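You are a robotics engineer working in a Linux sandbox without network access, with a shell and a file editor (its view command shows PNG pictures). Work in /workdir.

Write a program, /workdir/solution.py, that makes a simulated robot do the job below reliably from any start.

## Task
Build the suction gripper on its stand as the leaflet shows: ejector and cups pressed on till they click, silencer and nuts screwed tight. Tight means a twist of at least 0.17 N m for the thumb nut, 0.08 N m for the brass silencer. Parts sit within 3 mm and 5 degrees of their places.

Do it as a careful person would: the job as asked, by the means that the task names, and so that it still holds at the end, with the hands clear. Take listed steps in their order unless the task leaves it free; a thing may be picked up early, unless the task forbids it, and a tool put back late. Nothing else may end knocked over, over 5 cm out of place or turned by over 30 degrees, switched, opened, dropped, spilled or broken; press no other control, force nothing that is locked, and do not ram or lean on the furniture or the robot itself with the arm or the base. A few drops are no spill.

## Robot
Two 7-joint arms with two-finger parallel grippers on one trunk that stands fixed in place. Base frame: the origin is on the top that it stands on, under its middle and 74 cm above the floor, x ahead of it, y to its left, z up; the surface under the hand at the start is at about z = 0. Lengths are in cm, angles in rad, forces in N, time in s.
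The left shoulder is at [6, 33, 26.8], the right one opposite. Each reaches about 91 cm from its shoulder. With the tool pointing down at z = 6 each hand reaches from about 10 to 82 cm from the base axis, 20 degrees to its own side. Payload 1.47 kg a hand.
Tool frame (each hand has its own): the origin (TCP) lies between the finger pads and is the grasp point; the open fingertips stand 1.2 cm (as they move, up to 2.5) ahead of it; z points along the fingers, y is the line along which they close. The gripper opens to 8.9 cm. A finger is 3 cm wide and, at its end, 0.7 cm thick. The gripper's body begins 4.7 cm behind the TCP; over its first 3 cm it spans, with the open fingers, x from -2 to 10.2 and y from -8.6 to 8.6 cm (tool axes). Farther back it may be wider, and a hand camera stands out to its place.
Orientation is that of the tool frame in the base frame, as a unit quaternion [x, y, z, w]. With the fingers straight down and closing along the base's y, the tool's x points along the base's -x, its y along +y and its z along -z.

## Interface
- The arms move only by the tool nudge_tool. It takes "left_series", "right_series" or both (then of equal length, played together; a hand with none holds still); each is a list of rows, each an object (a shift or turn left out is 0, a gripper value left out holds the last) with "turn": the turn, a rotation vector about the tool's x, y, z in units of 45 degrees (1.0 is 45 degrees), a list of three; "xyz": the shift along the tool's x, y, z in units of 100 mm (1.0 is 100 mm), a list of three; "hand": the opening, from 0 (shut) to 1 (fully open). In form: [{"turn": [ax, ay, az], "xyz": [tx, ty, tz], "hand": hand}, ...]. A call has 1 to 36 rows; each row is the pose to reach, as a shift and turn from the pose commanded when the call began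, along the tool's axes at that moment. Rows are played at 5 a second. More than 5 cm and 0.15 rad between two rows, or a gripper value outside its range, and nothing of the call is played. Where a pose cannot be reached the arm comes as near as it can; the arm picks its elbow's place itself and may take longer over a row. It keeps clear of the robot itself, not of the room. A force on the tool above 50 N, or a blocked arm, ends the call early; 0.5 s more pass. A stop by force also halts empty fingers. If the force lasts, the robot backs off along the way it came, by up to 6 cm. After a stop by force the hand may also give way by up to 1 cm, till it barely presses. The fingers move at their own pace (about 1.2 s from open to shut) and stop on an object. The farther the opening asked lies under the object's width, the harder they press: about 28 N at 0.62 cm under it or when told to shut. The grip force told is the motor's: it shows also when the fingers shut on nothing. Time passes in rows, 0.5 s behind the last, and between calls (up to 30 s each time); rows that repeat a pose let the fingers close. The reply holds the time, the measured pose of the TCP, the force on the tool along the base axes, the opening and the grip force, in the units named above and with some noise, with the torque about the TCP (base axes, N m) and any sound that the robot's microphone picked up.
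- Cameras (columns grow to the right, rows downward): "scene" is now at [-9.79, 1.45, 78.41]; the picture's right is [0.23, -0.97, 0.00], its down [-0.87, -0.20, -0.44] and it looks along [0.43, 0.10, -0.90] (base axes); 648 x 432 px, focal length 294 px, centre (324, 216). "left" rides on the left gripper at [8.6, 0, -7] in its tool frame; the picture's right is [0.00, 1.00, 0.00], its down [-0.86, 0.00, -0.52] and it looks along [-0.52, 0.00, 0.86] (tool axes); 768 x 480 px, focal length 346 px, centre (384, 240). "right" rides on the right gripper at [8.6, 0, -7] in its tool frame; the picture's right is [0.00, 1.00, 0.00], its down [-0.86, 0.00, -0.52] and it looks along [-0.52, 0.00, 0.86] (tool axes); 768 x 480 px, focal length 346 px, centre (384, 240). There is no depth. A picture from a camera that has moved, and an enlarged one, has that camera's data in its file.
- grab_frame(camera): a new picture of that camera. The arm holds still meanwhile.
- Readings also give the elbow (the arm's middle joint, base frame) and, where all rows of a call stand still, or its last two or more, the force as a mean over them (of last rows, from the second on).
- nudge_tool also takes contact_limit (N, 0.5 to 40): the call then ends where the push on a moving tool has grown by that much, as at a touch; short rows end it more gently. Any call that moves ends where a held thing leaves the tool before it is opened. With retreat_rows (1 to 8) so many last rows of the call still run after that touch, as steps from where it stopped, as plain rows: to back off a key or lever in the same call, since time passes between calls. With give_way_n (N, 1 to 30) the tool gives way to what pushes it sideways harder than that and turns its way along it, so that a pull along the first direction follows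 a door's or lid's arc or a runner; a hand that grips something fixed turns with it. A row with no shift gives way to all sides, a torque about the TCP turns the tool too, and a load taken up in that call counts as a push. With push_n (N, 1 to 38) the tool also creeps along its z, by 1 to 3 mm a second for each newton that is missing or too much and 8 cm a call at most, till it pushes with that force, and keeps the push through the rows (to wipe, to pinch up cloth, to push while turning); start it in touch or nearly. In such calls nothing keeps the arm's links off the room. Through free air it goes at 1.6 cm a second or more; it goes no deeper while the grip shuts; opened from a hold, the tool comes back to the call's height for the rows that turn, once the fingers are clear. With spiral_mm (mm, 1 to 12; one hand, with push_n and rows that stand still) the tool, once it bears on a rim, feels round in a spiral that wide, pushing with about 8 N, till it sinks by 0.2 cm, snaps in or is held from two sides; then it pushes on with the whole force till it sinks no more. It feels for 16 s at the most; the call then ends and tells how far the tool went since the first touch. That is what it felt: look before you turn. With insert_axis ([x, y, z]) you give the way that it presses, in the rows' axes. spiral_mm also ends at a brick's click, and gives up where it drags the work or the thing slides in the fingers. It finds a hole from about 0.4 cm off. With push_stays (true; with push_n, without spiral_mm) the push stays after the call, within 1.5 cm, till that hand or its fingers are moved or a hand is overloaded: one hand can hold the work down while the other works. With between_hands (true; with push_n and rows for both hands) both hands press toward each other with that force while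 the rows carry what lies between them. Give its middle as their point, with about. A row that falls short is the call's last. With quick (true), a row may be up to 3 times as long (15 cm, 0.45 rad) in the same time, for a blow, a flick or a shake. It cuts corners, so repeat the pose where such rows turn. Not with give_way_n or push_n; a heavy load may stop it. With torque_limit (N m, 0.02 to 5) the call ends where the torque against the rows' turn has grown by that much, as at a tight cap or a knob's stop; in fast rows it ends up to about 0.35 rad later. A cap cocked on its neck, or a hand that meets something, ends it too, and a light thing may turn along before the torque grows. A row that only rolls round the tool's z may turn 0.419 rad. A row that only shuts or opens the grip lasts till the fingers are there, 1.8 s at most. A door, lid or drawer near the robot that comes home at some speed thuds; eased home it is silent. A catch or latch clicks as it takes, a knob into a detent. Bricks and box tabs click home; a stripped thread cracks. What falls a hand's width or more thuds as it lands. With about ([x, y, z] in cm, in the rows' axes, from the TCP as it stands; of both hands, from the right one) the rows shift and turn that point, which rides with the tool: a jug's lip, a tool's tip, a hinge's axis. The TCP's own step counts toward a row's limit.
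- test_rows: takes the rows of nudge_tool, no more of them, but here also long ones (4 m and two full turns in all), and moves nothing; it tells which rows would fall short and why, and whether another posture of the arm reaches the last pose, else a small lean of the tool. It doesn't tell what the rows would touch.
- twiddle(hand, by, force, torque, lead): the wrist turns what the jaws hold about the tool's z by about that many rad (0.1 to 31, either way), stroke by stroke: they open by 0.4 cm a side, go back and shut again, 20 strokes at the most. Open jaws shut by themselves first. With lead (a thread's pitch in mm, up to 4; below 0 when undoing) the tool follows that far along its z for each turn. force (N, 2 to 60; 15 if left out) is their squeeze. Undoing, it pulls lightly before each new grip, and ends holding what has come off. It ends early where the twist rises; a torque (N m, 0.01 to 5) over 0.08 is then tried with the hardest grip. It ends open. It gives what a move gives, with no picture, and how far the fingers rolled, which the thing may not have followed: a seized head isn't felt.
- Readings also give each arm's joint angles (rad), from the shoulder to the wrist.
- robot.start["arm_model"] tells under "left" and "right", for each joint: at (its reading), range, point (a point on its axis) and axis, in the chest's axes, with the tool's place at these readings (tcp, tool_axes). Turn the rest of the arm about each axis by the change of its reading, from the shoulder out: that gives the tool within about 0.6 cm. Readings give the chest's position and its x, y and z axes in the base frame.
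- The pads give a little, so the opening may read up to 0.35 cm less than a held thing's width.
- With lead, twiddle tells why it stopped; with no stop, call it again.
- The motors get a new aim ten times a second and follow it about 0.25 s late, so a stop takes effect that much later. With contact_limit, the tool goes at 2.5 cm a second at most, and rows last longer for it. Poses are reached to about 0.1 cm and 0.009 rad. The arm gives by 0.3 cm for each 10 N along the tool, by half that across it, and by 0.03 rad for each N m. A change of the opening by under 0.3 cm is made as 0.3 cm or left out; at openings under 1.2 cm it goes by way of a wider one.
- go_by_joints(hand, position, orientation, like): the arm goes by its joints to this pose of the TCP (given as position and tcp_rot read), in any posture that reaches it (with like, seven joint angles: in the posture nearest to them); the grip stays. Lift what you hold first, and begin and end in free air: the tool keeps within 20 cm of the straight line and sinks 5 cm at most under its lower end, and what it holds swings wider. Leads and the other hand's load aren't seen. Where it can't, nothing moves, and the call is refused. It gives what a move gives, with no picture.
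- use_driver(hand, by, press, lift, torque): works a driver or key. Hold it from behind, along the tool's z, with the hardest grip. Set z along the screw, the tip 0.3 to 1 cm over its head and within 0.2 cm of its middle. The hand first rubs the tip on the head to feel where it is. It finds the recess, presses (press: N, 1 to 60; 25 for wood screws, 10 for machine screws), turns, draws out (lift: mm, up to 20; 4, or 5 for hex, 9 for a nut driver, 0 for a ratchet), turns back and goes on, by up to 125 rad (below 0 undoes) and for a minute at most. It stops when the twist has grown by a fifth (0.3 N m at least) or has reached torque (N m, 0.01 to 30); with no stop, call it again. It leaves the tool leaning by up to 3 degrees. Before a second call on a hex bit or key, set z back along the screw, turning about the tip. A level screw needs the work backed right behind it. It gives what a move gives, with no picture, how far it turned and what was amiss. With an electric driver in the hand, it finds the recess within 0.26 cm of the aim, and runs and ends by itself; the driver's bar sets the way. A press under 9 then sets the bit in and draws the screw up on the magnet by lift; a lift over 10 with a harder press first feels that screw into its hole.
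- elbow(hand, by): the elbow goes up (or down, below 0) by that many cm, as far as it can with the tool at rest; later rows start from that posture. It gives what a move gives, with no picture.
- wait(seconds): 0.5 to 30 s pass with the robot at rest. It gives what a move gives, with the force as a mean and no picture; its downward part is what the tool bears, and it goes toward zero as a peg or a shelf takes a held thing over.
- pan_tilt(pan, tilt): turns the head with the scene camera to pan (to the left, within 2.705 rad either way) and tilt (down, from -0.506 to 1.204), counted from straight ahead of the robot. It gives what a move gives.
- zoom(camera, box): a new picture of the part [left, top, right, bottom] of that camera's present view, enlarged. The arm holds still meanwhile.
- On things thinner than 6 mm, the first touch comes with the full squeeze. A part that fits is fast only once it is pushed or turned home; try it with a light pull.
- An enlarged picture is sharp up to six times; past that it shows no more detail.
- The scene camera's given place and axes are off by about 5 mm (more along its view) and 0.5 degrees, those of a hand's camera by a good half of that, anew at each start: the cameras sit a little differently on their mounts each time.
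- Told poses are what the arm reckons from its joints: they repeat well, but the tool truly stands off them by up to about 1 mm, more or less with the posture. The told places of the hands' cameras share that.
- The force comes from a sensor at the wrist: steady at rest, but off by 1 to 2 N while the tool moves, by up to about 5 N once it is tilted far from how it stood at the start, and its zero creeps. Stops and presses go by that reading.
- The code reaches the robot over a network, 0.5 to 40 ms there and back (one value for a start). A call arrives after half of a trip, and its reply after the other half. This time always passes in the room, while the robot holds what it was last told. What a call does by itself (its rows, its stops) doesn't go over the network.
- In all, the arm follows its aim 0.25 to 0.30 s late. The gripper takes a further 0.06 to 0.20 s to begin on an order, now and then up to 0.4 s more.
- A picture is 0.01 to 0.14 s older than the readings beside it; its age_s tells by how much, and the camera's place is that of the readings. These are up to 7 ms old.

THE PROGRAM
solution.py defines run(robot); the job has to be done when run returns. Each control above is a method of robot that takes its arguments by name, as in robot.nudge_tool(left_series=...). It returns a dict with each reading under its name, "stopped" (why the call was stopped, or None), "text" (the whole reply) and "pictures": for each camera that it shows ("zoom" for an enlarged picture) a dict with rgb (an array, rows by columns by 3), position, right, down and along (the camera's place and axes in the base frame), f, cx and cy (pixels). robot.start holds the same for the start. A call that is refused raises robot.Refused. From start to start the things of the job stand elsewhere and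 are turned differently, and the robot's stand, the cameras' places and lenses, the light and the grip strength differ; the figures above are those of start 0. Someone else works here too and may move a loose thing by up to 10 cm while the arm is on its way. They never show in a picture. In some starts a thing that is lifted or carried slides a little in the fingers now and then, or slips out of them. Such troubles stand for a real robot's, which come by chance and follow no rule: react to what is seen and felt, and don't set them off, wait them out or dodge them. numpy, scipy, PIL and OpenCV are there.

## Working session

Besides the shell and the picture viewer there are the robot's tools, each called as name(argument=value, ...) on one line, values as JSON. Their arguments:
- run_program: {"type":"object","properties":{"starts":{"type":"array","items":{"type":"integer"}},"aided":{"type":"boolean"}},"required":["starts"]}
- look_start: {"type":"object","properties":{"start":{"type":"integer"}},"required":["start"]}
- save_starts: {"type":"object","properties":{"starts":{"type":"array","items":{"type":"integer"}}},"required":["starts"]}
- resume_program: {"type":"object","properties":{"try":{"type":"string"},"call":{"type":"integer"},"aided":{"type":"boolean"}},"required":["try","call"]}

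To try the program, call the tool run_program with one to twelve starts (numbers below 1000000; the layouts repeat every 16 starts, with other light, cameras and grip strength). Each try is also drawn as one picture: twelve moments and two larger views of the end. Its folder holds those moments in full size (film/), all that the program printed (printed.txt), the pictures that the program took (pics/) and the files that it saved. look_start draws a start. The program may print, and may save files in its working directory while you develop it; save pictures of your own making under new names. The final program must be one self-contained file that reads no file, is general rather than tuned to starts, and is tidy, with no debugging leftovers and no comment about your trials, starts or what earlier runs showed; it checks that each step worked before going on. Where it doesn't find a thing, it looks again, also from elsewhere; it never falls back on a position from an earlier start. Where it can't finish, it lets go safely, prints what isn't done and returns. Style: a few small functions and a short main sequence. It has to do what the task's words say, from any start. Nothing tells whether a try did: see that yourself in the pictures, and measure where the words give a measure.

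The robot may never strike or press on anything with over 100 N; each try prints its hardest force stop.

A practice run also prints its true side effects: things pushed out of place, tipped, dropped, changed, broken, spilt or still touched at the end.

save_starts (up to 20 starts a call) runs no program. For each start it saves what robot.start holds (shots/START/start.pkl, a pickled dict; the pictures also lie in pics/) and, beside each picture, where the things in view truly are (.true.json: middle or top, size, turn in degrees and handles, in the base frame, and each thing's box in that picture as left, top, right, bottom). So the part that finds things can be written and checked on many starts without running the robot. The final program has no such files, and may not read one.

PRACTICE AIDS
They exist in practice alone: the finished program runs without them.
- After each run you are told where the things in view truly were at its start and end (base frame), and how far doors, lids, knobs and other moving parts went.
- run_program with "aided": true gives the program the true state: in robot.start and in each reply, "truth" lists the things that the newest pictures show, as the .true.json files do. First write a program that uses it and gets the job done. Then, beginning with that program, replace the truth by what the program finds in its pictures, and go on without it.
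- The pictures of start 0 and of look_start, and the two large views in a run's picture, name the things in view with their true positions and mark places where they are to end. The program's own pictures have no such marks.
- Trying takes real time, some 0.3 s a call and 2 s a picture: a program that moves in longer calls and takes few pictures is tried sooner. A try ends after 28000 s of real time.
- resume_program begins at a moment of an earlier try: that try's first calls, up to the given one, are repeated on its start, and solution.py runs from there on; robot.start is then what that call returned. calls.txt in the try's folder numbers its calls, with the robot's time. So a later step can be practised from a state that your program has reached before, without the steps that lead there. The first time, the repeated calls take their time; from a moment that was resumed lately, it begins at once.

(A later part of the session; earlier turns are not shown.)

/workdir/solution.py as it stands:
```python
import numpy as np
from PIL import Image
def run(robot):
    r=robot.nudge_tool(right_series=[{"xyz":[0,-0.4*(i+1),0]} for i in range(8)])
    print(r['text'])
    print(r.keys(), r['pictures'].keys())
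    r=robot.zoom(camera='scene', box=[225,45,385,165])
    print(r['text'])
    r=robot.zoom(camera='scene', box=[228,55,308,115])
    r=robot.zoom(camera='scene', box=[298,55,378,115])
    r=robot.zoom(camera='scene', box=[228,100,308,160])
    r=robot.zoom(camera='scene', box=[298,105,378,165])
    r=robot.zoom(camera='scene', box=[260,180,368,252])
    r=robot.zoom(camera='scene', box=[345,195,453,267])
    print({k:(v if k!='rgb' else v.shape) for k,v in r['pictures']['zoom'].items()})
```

run_program(starts=[0], aided=true)

```text
start 0: the program ran to its end; ended at 3 s after 8 calls; force stops 0; side effects: none; picture: runs/003_start0/film.png
truly, at the start (base frame, cm): cup arm middle [37.7, 8.7, 2.6], turned -132.0 degrees; cup arm middle [24.1, 31.0, 2.6], turned -68.0 degrees; thumb nut middle [33.5, 27.9, 0.8], turned -10.0 degrees; suction cup middle [32.0, -13.0, 1.9], turned -66.0 degrees; suction cup middle [10.5, 15.3, 1.1], turned 26.0 degrees; thumb nut middle [41.3, 31.3, 0.8], turned -90.0 degrees; suction cup middle [28.8, 2.4, 1.1], turned 91.0 degrees; suction cup middle [42.5, -3.6, 1.1], turned -107.0 degrees; vacuum ejector middle [13.1, 5.8, 1.1], turned -116.0 degrees; brass silencer middle [25.0, -22.9, 0.8], turned 144.0 degrees; leaflet middle [57.2, 23.6, 13.3], turned -82.0 degrees; cup holder middle [27.0, -7.5, 0.7], turned -90.0 degrees
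truly, at the end (base frame, cm): cup arm middle [37.7, 8.7, 2.6], turned -132.0 degrees; cup arm middle [24.1, 31.0, 2.6], turned -68.0 degrees; thumb nut middle [33.5, 27.9, 0.8], turned -10.0 degrees; suction cup middle [32.0, -13.0, 1.9], turned -66.0 degrees; suction cup middle [10.5, 15.3, 1.1], turned 26.0 degrees; thumb nut middle [41.3, 31.3, 0.8], turned -90.0 degrees; suction cup middle [28.8, 2.4, 1.1], turned 91.0 degrees; suction cup middle [42.5, -3.6, 1.1], turned -107.0 degrees; vacuum ejector middle [13.1, 5.8, 1.1], turned -116.0 degrees; brass silencer middle [25.0, -22.9, 0.8], turned 144.0 degrees; leaflet middle [57.2, 23.6, 13.3], turned -82.0 degrees; cup holder middle [27.0, -7.5, 0.7], turned -90.0 degrees
time_s: 3.0
left_position: [36.68, 40.77, 30.75]
left_tcp_rot: [0.0, 1.0, 0.0, 0.0]
left_force: [0.1, 0.1, -0.1]
left_torque: [-0.02, 0.01, 0.0]
left_finger_gap: 8.88
left_finger_force: 0.1
left_joint angles: [-0.682, -0.597, 0.328, 2.318, 0.185, 1.398, 2.702]
left_elbow: [-2.5, 23.9, 53.8]
right_position: [38.91, -27.24, 29.47]
right_tcp_rot: [0.001, 1.0, 0.0, 0.0]
right_force: [0.4, 0.0, 0.2]
right_torque: [0.0, 0.06, -0.01]
right_finger_gap: 8.88
right_finger_force: 0.0
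right_joint angles: [0.506, -0.517, -0.265, 2.313, -0.134, 1.332, -2.834]
right_elbow: [-2.1, -39.09, 54.79]
right joints allow a turn about the tool's z of: [6.283, -1.396]
chest position: [-0.0, -0.01, 26.81]
chest axes: [[1.0, 0.0, 0.0], [0.0, 1.0, 0.0], [0.0, 0.0, 1.0]]
head pan, tilt: [0.229, 1.114]
dict_keys(['stopped', 'text', 'time_s', 'left_position', 'left_tcp_rot', 'left_force', 'left_torque', 'left_finger_gap', 'left_finger_force', 'left_joint angles', 'left_elbow', 'right_position', 'right_tcp_rot', 'right_force', 'right_torque', 'right_finger_gap', 'right_finger_force', 'right_joint angles', 'right_elbow', "right joints allow a turn about the tool's z of", 'chest position', 'chest axes', 'head pan, tilt', 'truth', 'pictures']) dict_keys([])
3.60 times; it has an f, cx and cy of its own
{'position': array([-9.79,  1.44, 78.41]), 'right': array([ 0.2262, -0.9741,  0.    ]), 'down': array([-0.8738, -0.2029, -0.442 ]), 'along': array([ 0.4305,  0.1   , -0.897 ]), 'f': 1765.7, 'cx': -126.0, 'cy': 126.0, 'age_s': 0.102, 'rgb': (432, 648, 3)}
```

```bash
cd /workdir; ls -R runs/003_start0; cat runs/003_start0/calls.txt; python3 -c "
from PIL import Image
import glob
fs=sorted(glob.glob('runs/003_start0/pics/*zoom*.png'))
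print(fs)
ims=[Image.open(f) for f in fs]
print([i.size for i in ims])
W=Image.new('RGB',(1296,864))
for i in range(4): W.paste(ims[1+i],((i%2)*648,(i//2)*432))
W.save('pics/leaf.png')
W=Image.new('RGB',(1296,432))
for i in range(2): W.paste(ims[5+i],((i%2)*648,(i//2)*432))
W.save('pics/st.png')
"
```

```text
runs/003_start0:
calls.txt
film
film.png
pics
printed.txt
solution.py

runs/003_start0/film:
00_0s.png
01_0s.png
02_0s.png
03_0s.png
04_0s.png
05_0s.png
06_3s.png
07_3s.png
08_3s.png
09_3s.png
10_3s.png
11_3s.png

runs/003_start0/pics:
000_left.json
000_left.png
000_right.json
000_right.png
000_scene.json
000_scene.png
002_zoom.json
002_zoom.png
003_zoom.json
003_zoom.png
004_zoom.json
004_zoom.png
005_zoom.json
005_zoom.png
006_zoom.json
006_zoom.png
007_zoom.json
007_zoom.png
008_zoom.json
008_zoom.png
1 3.0 s nudge_tool
2 3.0 s zoom
3 3.0 s zoom
4 3.1 s zoom
5 3.1 s zoom
6 3.2 s zoom
7 3.2 s zoom
8 3.3 s zoom
['runs/003_start0/pics/002_zoom.png', 'runs/003_start0/pics/003_zoom.png', 'runs/003_start0/pics/004_zoom.png', 'runs/003_start0/pics/005_zoom.png', 'runs/003_start0/pics/006_zoom.png', 'runs/003_start0/pics/007_zoom.png', 'runs/003_start0/pics/008_zoom.png']
[(648, 432), (648, 432), (648, 432), (648, 432), (648, 432), (648, 432), (648, 432)]
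```

View /workdir/pics/leaf.png

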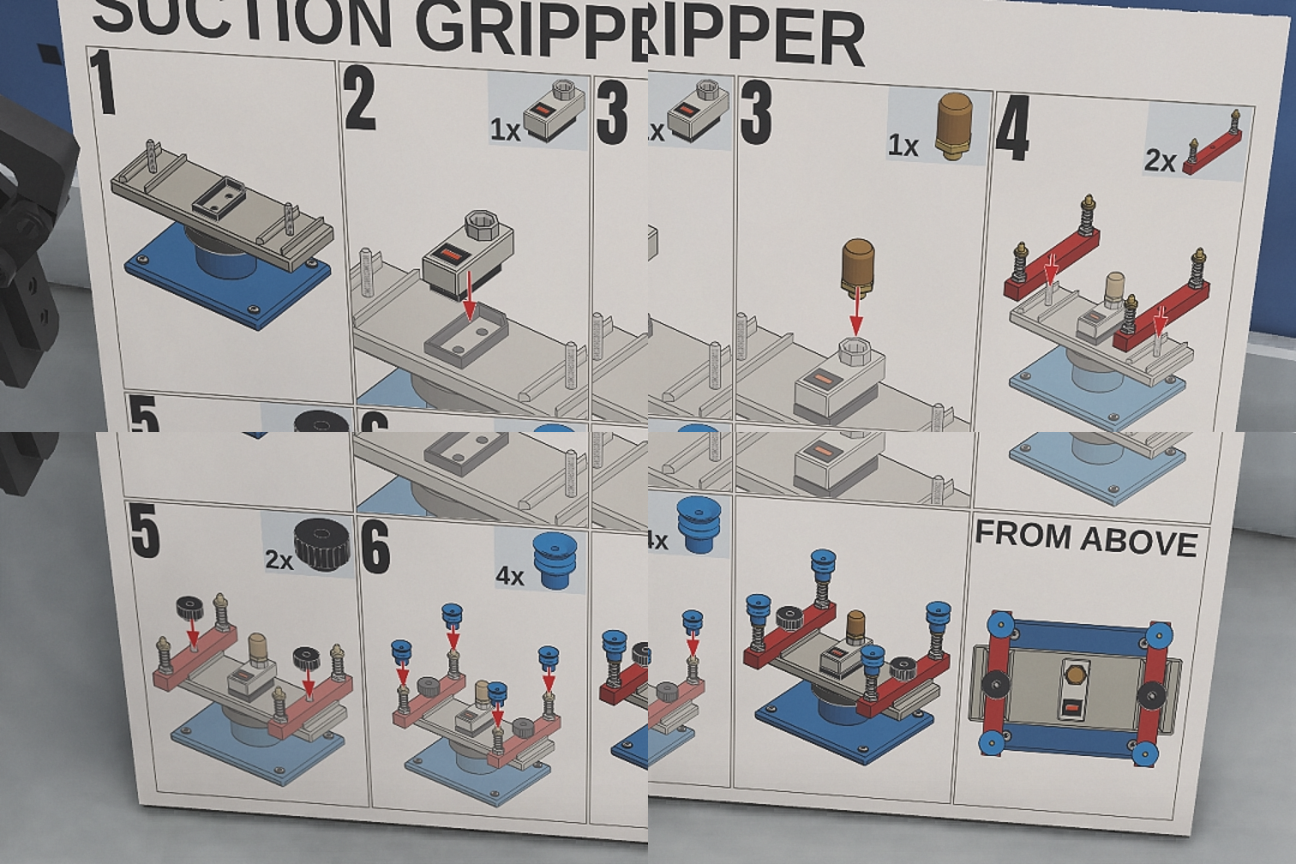

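View /workdir/pics/st.png

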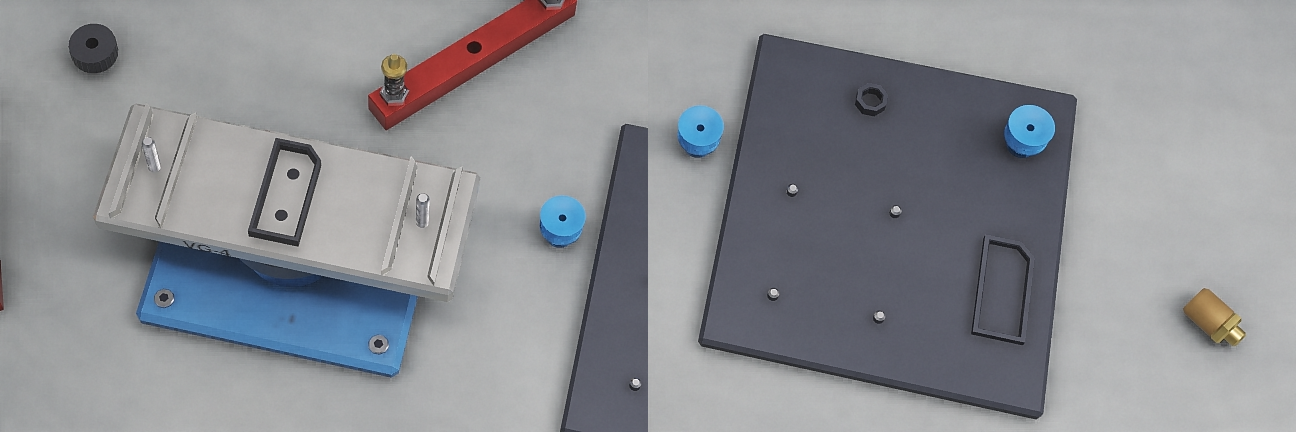

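View /workdir/runs/003_start0/film.png

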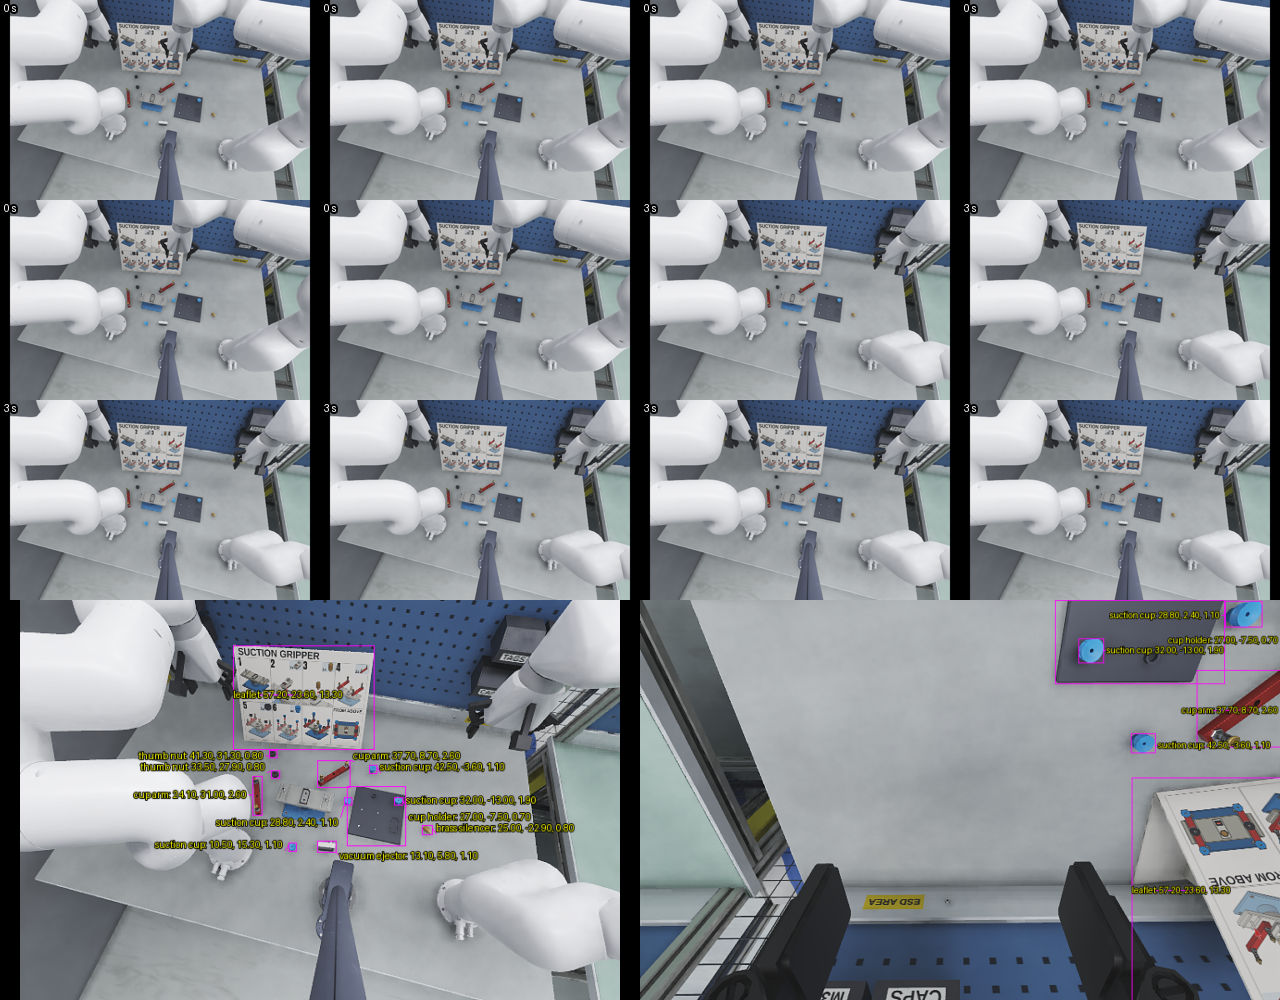

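```bash
mkdir -p /workdir/dev; cd /workdir; cat > dev/base.py <<'E'
import numpy as np, pickle, cv2
from scipy.spatial.transform import Rotation as Rot
def unit(v):
    v=np.asarray(v,float); return v/np.linalg.norm(v)
def rv(v): return Rot.from_rotvec(v).as_matrix()
def Rz(a): return rv([0,0,a])
DOWN=np.diag([-1.,1,-1])
def down(yaw=0,pitch=0): return Rz(np.radians(yaw))@DOWN@rv([0,np.radians(pitch),0])
class Bot:
    def __init__(s,robot):
        s.r=robot; s.last=robot.start; s.log=[]
    def pose(s,h):
        return np.array(s.last[h+'_position'],float), Rot.from_quat(s.last[h+'_tcp_rot']).as_matrix()
    def call(s,name,**k):
        r=getattr(s.r,name)(**k)
        if 'left_position' in r: s.last=r
        if r.get('stopped'): print('STOPPED',name,r['stopped'])
        return r
    def move(s,h,p=None,R=None,hand=None,step=4.0,**k):
        p0,R0=s.pose(h)
        p=p0 if p is None else np.array(p,float); R=R0 if R is None else R
        d=R0.T@(p-p0); w=Rot.from_matrix(R0.T@R).as_rotvec()
        n=int(max(1,np.ceil(np.linalg.norm(d)/step),np.ceil(np.linalg.norm(w)/0.13)))
        rows=[dict(xyz=list(d*i/n/10),turn=list(w*i/n/(np.pi/4))) for i in range(1,n+1)]
        if hand is not None:
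            for r in rows: r['hand']=hand
        return s.call('nudge_tool',**{h+'_series':rows},**k)
    def cam(s,h):
        p,R=s.pose(h)
        return p+R@[8.6,0,-7], R@np.array([[0,1,0],[-.8555,0,-.518],[-.518,0,.8555]]).T
    def shot(s,h,P=None,z=6,tag=''):
        if P is None: pic=s.call('grab_frame',camera=h)['pictures'][h]
        else:
            c,C=s.cam(h); q=C.T@(np.array(P)-c); f=s.r.start['pictures'][h]['f']
            u,v=384+f*q[0]/q[2],240+f*q[1]/q[2]; w,hh=384/z,240/z
            u=np.clip(u,w,768-w); v=np.clip(v,hh,480-hh)
            pic=s.call('zoom',camera=h,box=[int(u-w),int(v-hh),int(u-w)+int(2*w),int(v-hh)+int(2*hh)])['pictures']['zoom']
        s.log.append(dict(pic,tag=tag,hand=h,tool=s.pose(h),gap=s.last[h+'_finger_gap']))
        return pic
    def aim(s,h,P,R,dist=17):
        c=np.array(P)-R@np.array([-.518,0,.8555])*dist
        return s.move(h,c-R@[8.6,0,-7],R)
    def save(s,name='log.pkl'): pickle.dump(s.log,open(name,'wb'))
E
cat > dev/e1.py <<'E'
def run(robot):
    b=Bot(robot)
    b.move('left',[36,50,32])
    h='right'
    b.move(h,[38,-10,25])
    P=[25,-22.9,.8]
    for yaw,pitch in [(0,0),(0,31),(55,0),(-60,0)]:
        r=b.aim(h,P,down(yaw,pitch),18); print(r['text'].split('right_position')[1][:330]); b.shot(h,P,6,'sil')
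    b.shot(h)
    b.move(h,[32,-10,25])
    P=[32,-13,1.9]
    for yaw,pitch in [(0,0),(0,31),(60,-15)]:
        b.aim(h,P,down(yaw,pitch),18); b.shot(h,P,6,'cup')
    b.move(h,[25,0,25],down(0))
    P=[13.1,5.8,1.1]
    for yaw,pitch in [(0,31),(60,0),(120,0),(180,0)]:
        r=b.aim(h,P,down(yaw,pitch),20); print(r['text'].split('right_position')[1][:330]); b.shot(h,P,4,'ej')
    b.shot(h)
    b.save()
E
cat dev/base.py dev/e1.py > solution.py
```

```text
(no output)
```

run_program(starts=[0])

```text
start 0: the program ran to its end; ended at 31 s after 28 calls; force stops 0; side effects: none; picture: runs/004_start0/film.png
truly, at the start (base frame, cm): cup arm middle [37.7, 8.7, 2.6], turned -132.0 degrees; cup arm middle [24.1, 31.0, 2.6], turned -68.0 degrees; thumb nut middle [33.5, 27.9, 0.8], turned -10.0 degrees; suction cup middle [32.0, -13.0, 1.9], turned -66.0 degrees; suction cup middle [10.5, 15.3, 1.1], turned 26.0 degrees; thumb nut middle [41.3, 31.3, 0.8], turned -90.0 degrees; suction cup middle [28.8, 2.4, 1.1], turned 91.0 degrees; suction cup middle [42.5, -3.6, 1.1], turned -107.0 degrees; vacuum ejector middle [13.1, 5.8, 1.1], turned -116.0 degrees; brass silencer middle [25.0, -22.9, 0.8], turned 144.0 degrees; leaflet middle [57.2, 23.6, 13.3], turned -82.0 degrees; cup holder middle [27.0, -7.5, 0.7], turned -90.0 degrees
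truly, at the end (base frame, cm): cup arm middle [37.7, 8.7, 2.6], turned -132.0 degrees; cup arm middle [24.1, 31.0, 2.6], turned -68.0 degrees; thumb nut middle [33.5, 27.9, 0.8], turned -10.0 degrees; suction cup middle [32.0, -13.0, 1.9], turned -66.0 degrees; suction cup middle [10.5, 15.3, 1.1], turned 26.0 degrees; thumb nut middle [41.3, 31.3, 0.8], turned -90.0 degrees; suction cup middle [28.8, 2.4, 1.1], turned 91.0 degrees; vacuum ejector middle [13.1, 5.8, 1.1], turned -116.0 degrees; brass silencer middle [25.0, -22.9, 0.8], turned 144.0 degrees; cup holder middle [27.0, -7.5, 0.7], turned -90.0 degrees; leaflet middle [57.2, 23.6, 13.3], turned -82.0 degrees
right_finger_force: 0.0
right_joint angles: [0.572, -0.812, -0.098, 3.105, -0.096, 0.848, -2.573]
right_elbow: [-8.62, -43.0, 50.79]
right joints allow a turn about the tool's z of: 
: [28.79, -22.86, 8.38]
right_tcp_rot: [-0.002, 0.964, -0.003, -0.267]
right_force: [-0.4, 0.5, 0.1]
right_torque: [-0.14, -0.08, 0.02]
right_finger_gap: 8.88
right_finger_force: 0.0
right_joint angles: [0.644, -0.052, -0.349, 2.553, 0.141, 1.162, -2.936]
right_elbow: [9.8, -32.4, 56.31]
right joints allow a turn about the tool'
: [24.58, -23.51, 9.23]
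right_tcp_rot: [-0.461, 0.887, 0.003, -0.002]
right_force: [0.2, 0.1, 0.3]
right_torque: [-0.01, 0.03, 0.0]
right_finger_gap: 8.88
right_finger_force: 0.0
right_joint angles: [1.119, -1.028, -0.845, 3.047, -0.798, 1.091, -3.063]
right_elbow: [-0.6, -55.71, 44.9]
right joints allow a turn about the tool's 
: [24.6, -22.28, 9.19]
right_tcp_rot: [0.501, 0.866, 0.0, 0.002]
right_force: [-0.2, -0.3, 0.1]
right_torque: [0.05, -0.03, 0.0]
right_finger_gap: 8.88
right_finger_force: 0.1
right_joint angles: [0.88, -0.819, -0.478, 3.068, -0.456, 0.883, -1.251]
right_elbow: [-3.7, -48.6, 50.22]
right joints allow a turn about the tool's z of
: [16.85, 5.92, 10.68]
right_tcp_rot: [0.0, 0.964, 0.0, -0.266]
right_force: [0.0, 0.2, -0.1]
right_torque: [-0.09, -0.02, 0.0]
right_finger_gap: 8.88
right_finger_force: 0.0
right_joint angles: [1.738, 0.209, -0.695, 2.231, 0.654, 1.152, -2.503]
right_elbow: [7.6, -22.51, 54.6]
right joints allow a turn about the tool's z of: [
: [12.14, 4.3, 11.27]
right_tcp_rot: [-0.499, 0.866, 0.004, -0.002]
right_force: [0.2, 0.1, 0.2]
right_torque: [-0.01, 0.02, -0.01]
right_finger_gap: 8.88
right_finger_force: 0.0
right_joint angles: [1.88, -0.136, -0.478, 2.539, -0.082, 0.721, -2.721]
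right_elbow: [8.11, -31.69, 56.5]
right joints allow a turn about the tool's z
: [14.0, 4.28, 11.22]
right_tcp_rot: [0.866, -0.5, 0.0, 0.001]
right_force: [0.2, -0.1, 0.2]
right_torque: [0.01, 0.02, -0.01]
right_finger_gap: 8.88
right_finger_force: 0.1
right_joint angles: [2.909, -1.079, -1.398, 2.424, -1.115, 1.314, -3.06]
right_elbow: [31.9, -33.79, 41.39]
right joints allow a turn about the tool's z of:
: [13.98, 4.38, 11.2]
right_tcp_rot: [0.899, -0.438, 0.001, -0.002]
right_force: [0.4, 0.0, -0.1]
right_torque: [0.01, 0.05, 0.0]
right_finger_gap: 8.88
right_finger_force: 0.1
right_joint angles: [3.06, -1.672, -1.272, 2.395, -1.422, 1.847, -3.061]
right_elbow: [35.6, -30.38, 25.4]
right hand out of reach, approached as far as
```

```bash
cd /workdir; ls runs/004_start0; cat > dev/mont.py <<'E'
import sys,pickle,numpy as np,cv2
def mont(ims,out,cols=3,w=640):
    ims=[cv2.resize(np.ascontiguousarray(i),(w,int(w*i.shape[0]/i.shape[1])),interpolation=cv2.INTER_AREA) for i in ims]
    h=max(i.shape[0] for i in ims); rows=(len(ims)+cols-1)//cols
    W=np.zeros((rows*h,cols*w,3),np.uint8)
    for k,i in enumerate(ims):
        W[k//cols*h:k//cols*h+i.shape[0],k%cols*w:k%cols*w+w]=i
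        cv2.putText(W,str(k),(k%cols*w+4,k//cols*h+16),0,.5,(255,255,0),1)
    cv2.imwrite(out,W[...,::-1])
if __name__=='__main__':
    L=pickle.load(open(sys.argv[1],'rb'))
    idx=eval(sys.argv[2]) if len(sys.argv)>2 else range(len(L))
    mont([L[i]['rgb'] for i in idx],'pics/m.png',int(sys.argv[3]) if len(sys.argv)>3 else 3,int(sys.argv[4]) if len(sys.argv)>4 else 640)
E
python3 dev/mont.py runs/004_start0/log.pkl "[0,1,2,3,5,6,7,8,9,10,11,12]"
```

```text
calls.txt
film
film.png
log.pkl
pics
printed.txt
solution.py
```

View /workdir/pics/m.png

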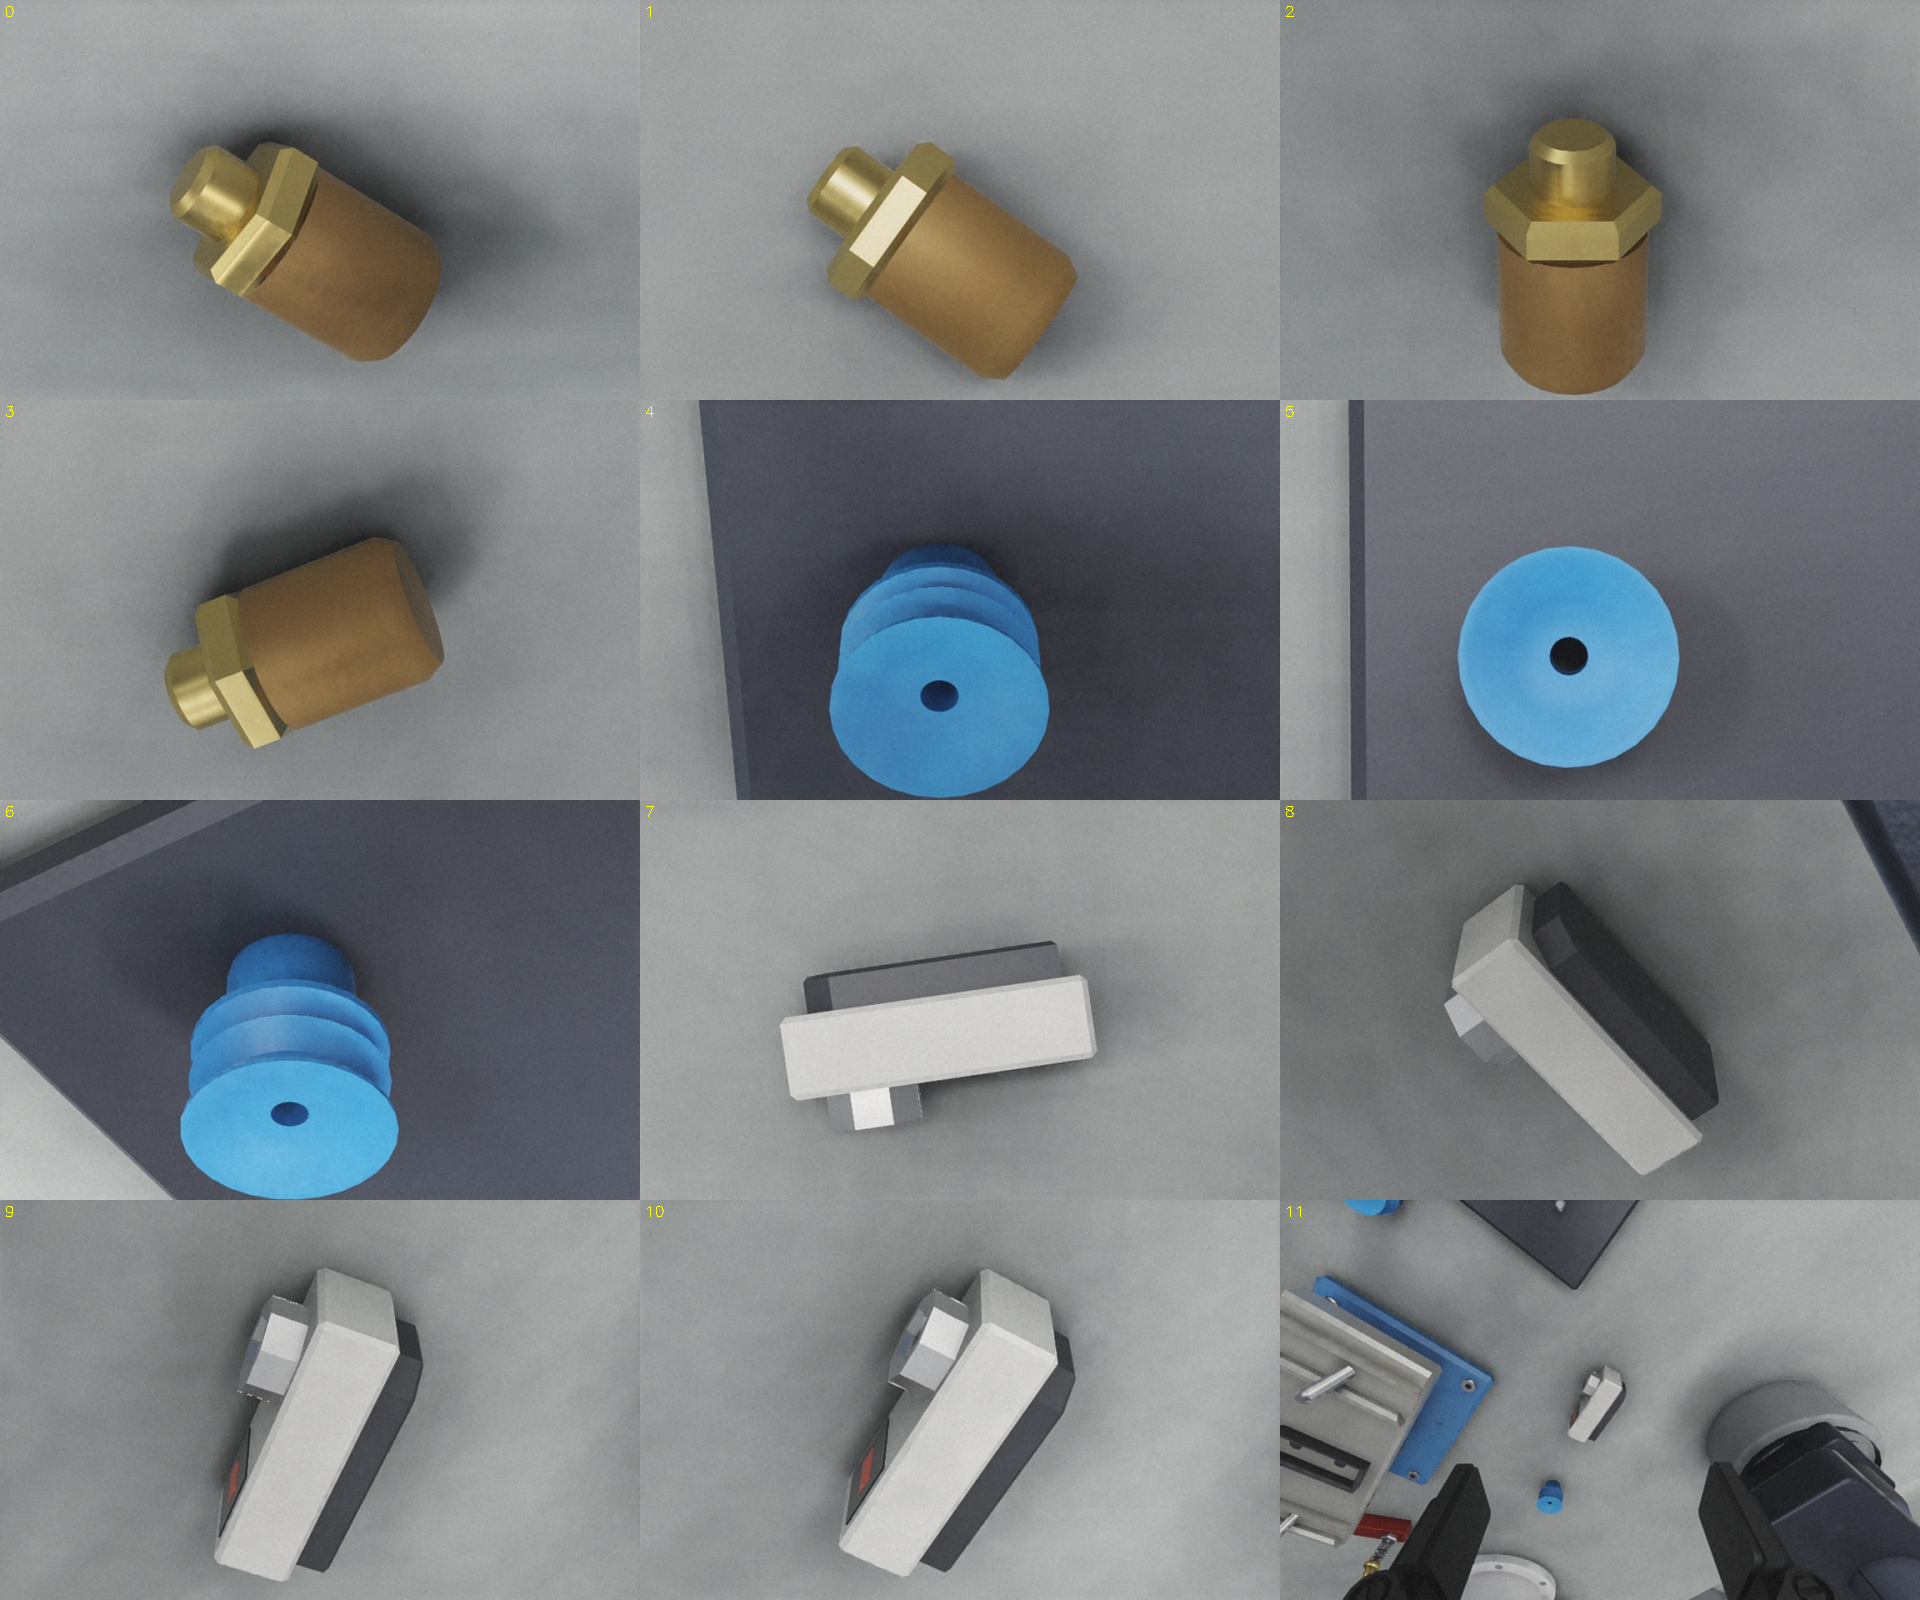

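```bash
cd /workdir; cat > dev/e2.py <<'E'
def run(robot):
    b=Bot(robot)
    b.move('left',[36,50,32])
    h='right'
    P=np.array([26.5,13.5,6])
    for yaw,pitch in [(0,31),(0,0),(60,0),(-60,0),(90,-20)]:
        r=b.aim(h,P,down(yaw,pitch),26); print(b.pose(h)[0], r['right_joint angles']); b.shot(h,P,2.5,'stand')
        b.shot(h,P,6,'sock')
        b.shot(h,P+[0,-6.2,0],6,'stud')
    b.move(h,[30,-5,25],down(0))
    P=np.array([27,-7.5,1])
    for yaw,pitch in [(0,31),(0,0),(60,-10)]:
        r=b.aim(h,P,down(yaw,pitch),26); print(b.pose(h)[0], r['right_joint angles']); b.shot(h,P,1.8,'holder')
        b.shot(h,P+[5.5,3,0],6,'ring')
        b.shot(h,P+[-3,-5.5,0],6,'nest')
    b.move(h,[35,0,25],down(0))
    P=np.array([37.7,8.7,2.6])
    for yaw,pitch in [(0,31),(48,0),(48,-30),(-42,0)]:
        r=b.aim(h,P,down(yaw,pitch),24); print(b.pose(h)[0], r['right_joint angles']); b.shot(h,P,3,'arm')
        b.shot(h,P+[3.8,-3.4,0],6,'armend')
    b.move(h,[35,0,25],down(0))
    b.move(h,[35,-25,25],down(0))
    h='left'
    P=np.array([33.5,27.9,.8])
    b.move(h,[33,30,25])
    for yaw,pitch in [(0,31),(0,0),(-90,-30)]:
        r=b.aim(h,P,down(yaw,pitch),20); print(b.pose(h)[0], r['left_joint angles']); b.shot(h,P,6,'nut')
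    b.shot(h,[26.5,13.5,4],2.5,'stand')
    b.save()
E
cat dev/base.py dev/e2.py > solution.py
```

```text
(no output)
```

run_program(starts=[0])

```text
start 0: the program ran to its end; ended at 50 s after 57 calls; force stops 0; side effects: none; picture: runs/005_start0/film.png
truly, at the start (base frame, cm): cup arm middle [37.7, 8.7, 2.6], turned -132.0 degrees; cup arm middle [24.1, 31.0, 2.6], turned -68.0 degrees; thumb nut middle [33.5, 27.9, 0.8], turned -10.0 degrees; suction cup middle [32.0, -13.0, 1.9], turned -66.0 degrees; suction cup middle [10.5, 15.3, 1.1], turned 26.0 degrees; thumb nut middle [41.3, 31.3, 0.8], turned -90.0 degrees; suction cup middle [28.8, 2.4, 1.1], turned 91.0 degrees; suction cup middle [42.5, -3.6, 1.1], turned -107.0 degrees; vacuum ejector middle [13.1, 5.8, 1.1], turned -116.0 degrees; brass silencer middle [25.0, -22.9, 0.8], turned 144.0 degrees; leaflet middle [57.2, 23.6, 13.3], turned -82.0 degrees; cup holder middle [27.0, -7.5, 0.7], turned -90.0 degrees
truly, at the end (base frame, cm): cup arm middle [37.7, 8.7, 2.6], turned -132.0 degrees; cup arm middle [24.1, 31.0, 2.6], turned -68.0 degrees; thumb nut middle [33.5, 27.9, 0.8], turned -10.0 degrees; suction cup middle [32.0, -13.0, 1.9], turned -66.0 degrees; suction cup middle [10.5, 15.3, 1.1], turned 26.0 degrees; thumb nut middle [41.3, 31.3, 0.8], turned -90.0 degrees; suction cup middle [28.8, 2.4, 1.1], turned 91.0 degrees; suction cup middle [42.5, -3.6, 1.1], turned -107.0 degrees; vacuum ejector middle [13.1, 5.8, 1.1], turned -116.0 degrees; brass silencer middle [25.0, -22.9, 0.8], turned 144.0 degrees; leaflet middle [57.2, 23.6, 13.3], turned -82.0 degrees; cup holder middle [27.0, -7.5, 0.7], turned -90.0 degrees
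[30.09 13.52 21.56] [0.764, 0.459, 0.178, 1.497, 0.349, 1.532, -2.278]
[21.65 13.54 21.28] [1.004, 0.086, 0.25, 1.99, -0.024, 1.066, -1.88]
[24.11  9.23 21.21] [0.922, -0.016, 0.243, 2.107, 0.005, 1.052, -3.025]
[24.08 16.03 21.27] [0.998, 0.195, 0.237, 1.85, -0.049, 1.107, -1.262]
[26.47  3.7  18.53] [2.272, -0.86, -1.216, 2.515, -0.913, 0.836, -3.054]
[30.63 -7.46 16.58] [2.33, -0.576, -1.581, 2.182, -0.173, 1.354, -2.206]
[22.1  -7.59 16.14] [1.768, -0.672, -0.733, 2.69, -0.506, 1.045, -1.723]
[ 23.28 -13.93  15.25] [1.623, -1.206, -0.84, 2.93, -0.871, 1.194, -2.698]
[41.5   8.76 16.18] [0.716, 0.663, -0.003, 1.307, 0.344, 1.592, -2.499]
[35.    5.86 16.16] [0.829, 0.127, 0.101, 2.087, -0.01, 0.932, -3.047]
[30.95  1.21 12.44] [0.621, -0.169, 0.272, 2.798, -0.36, -0.016, -2.714]
[34.9  11.22 16.11] [0.553, 0.291, 0.476, 1.908, -0.154, 0.979, -1.311]
[37.34 27.93 10.46] [-1.833, -0.356, 1.901, 2.255, 0.344, 1.354, 2.964]
[31.73 27.86 10.94] [-0.642, -0.824, 0.916, 2.864, 0.763, 1.012, 2.752]
[33.51 34.5   8.68] [-0.555, -0.246, 0.183, 2.768, 0.661, 0.941, 0.705]
```

```bash
cd /workdir; python3 dev/mont.py runs/005_start0/log.pkl "[0,1,2,3,4,5,6,7,8,12,13,14]"; cp pics/m.png pics/m1.png;  python3 dev/mont.py runs/005_start0/log.pkl "[15,16,17,21,22,23,24,25,28,29,32,33,34,35,26]"
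```

```text
(no output)
```

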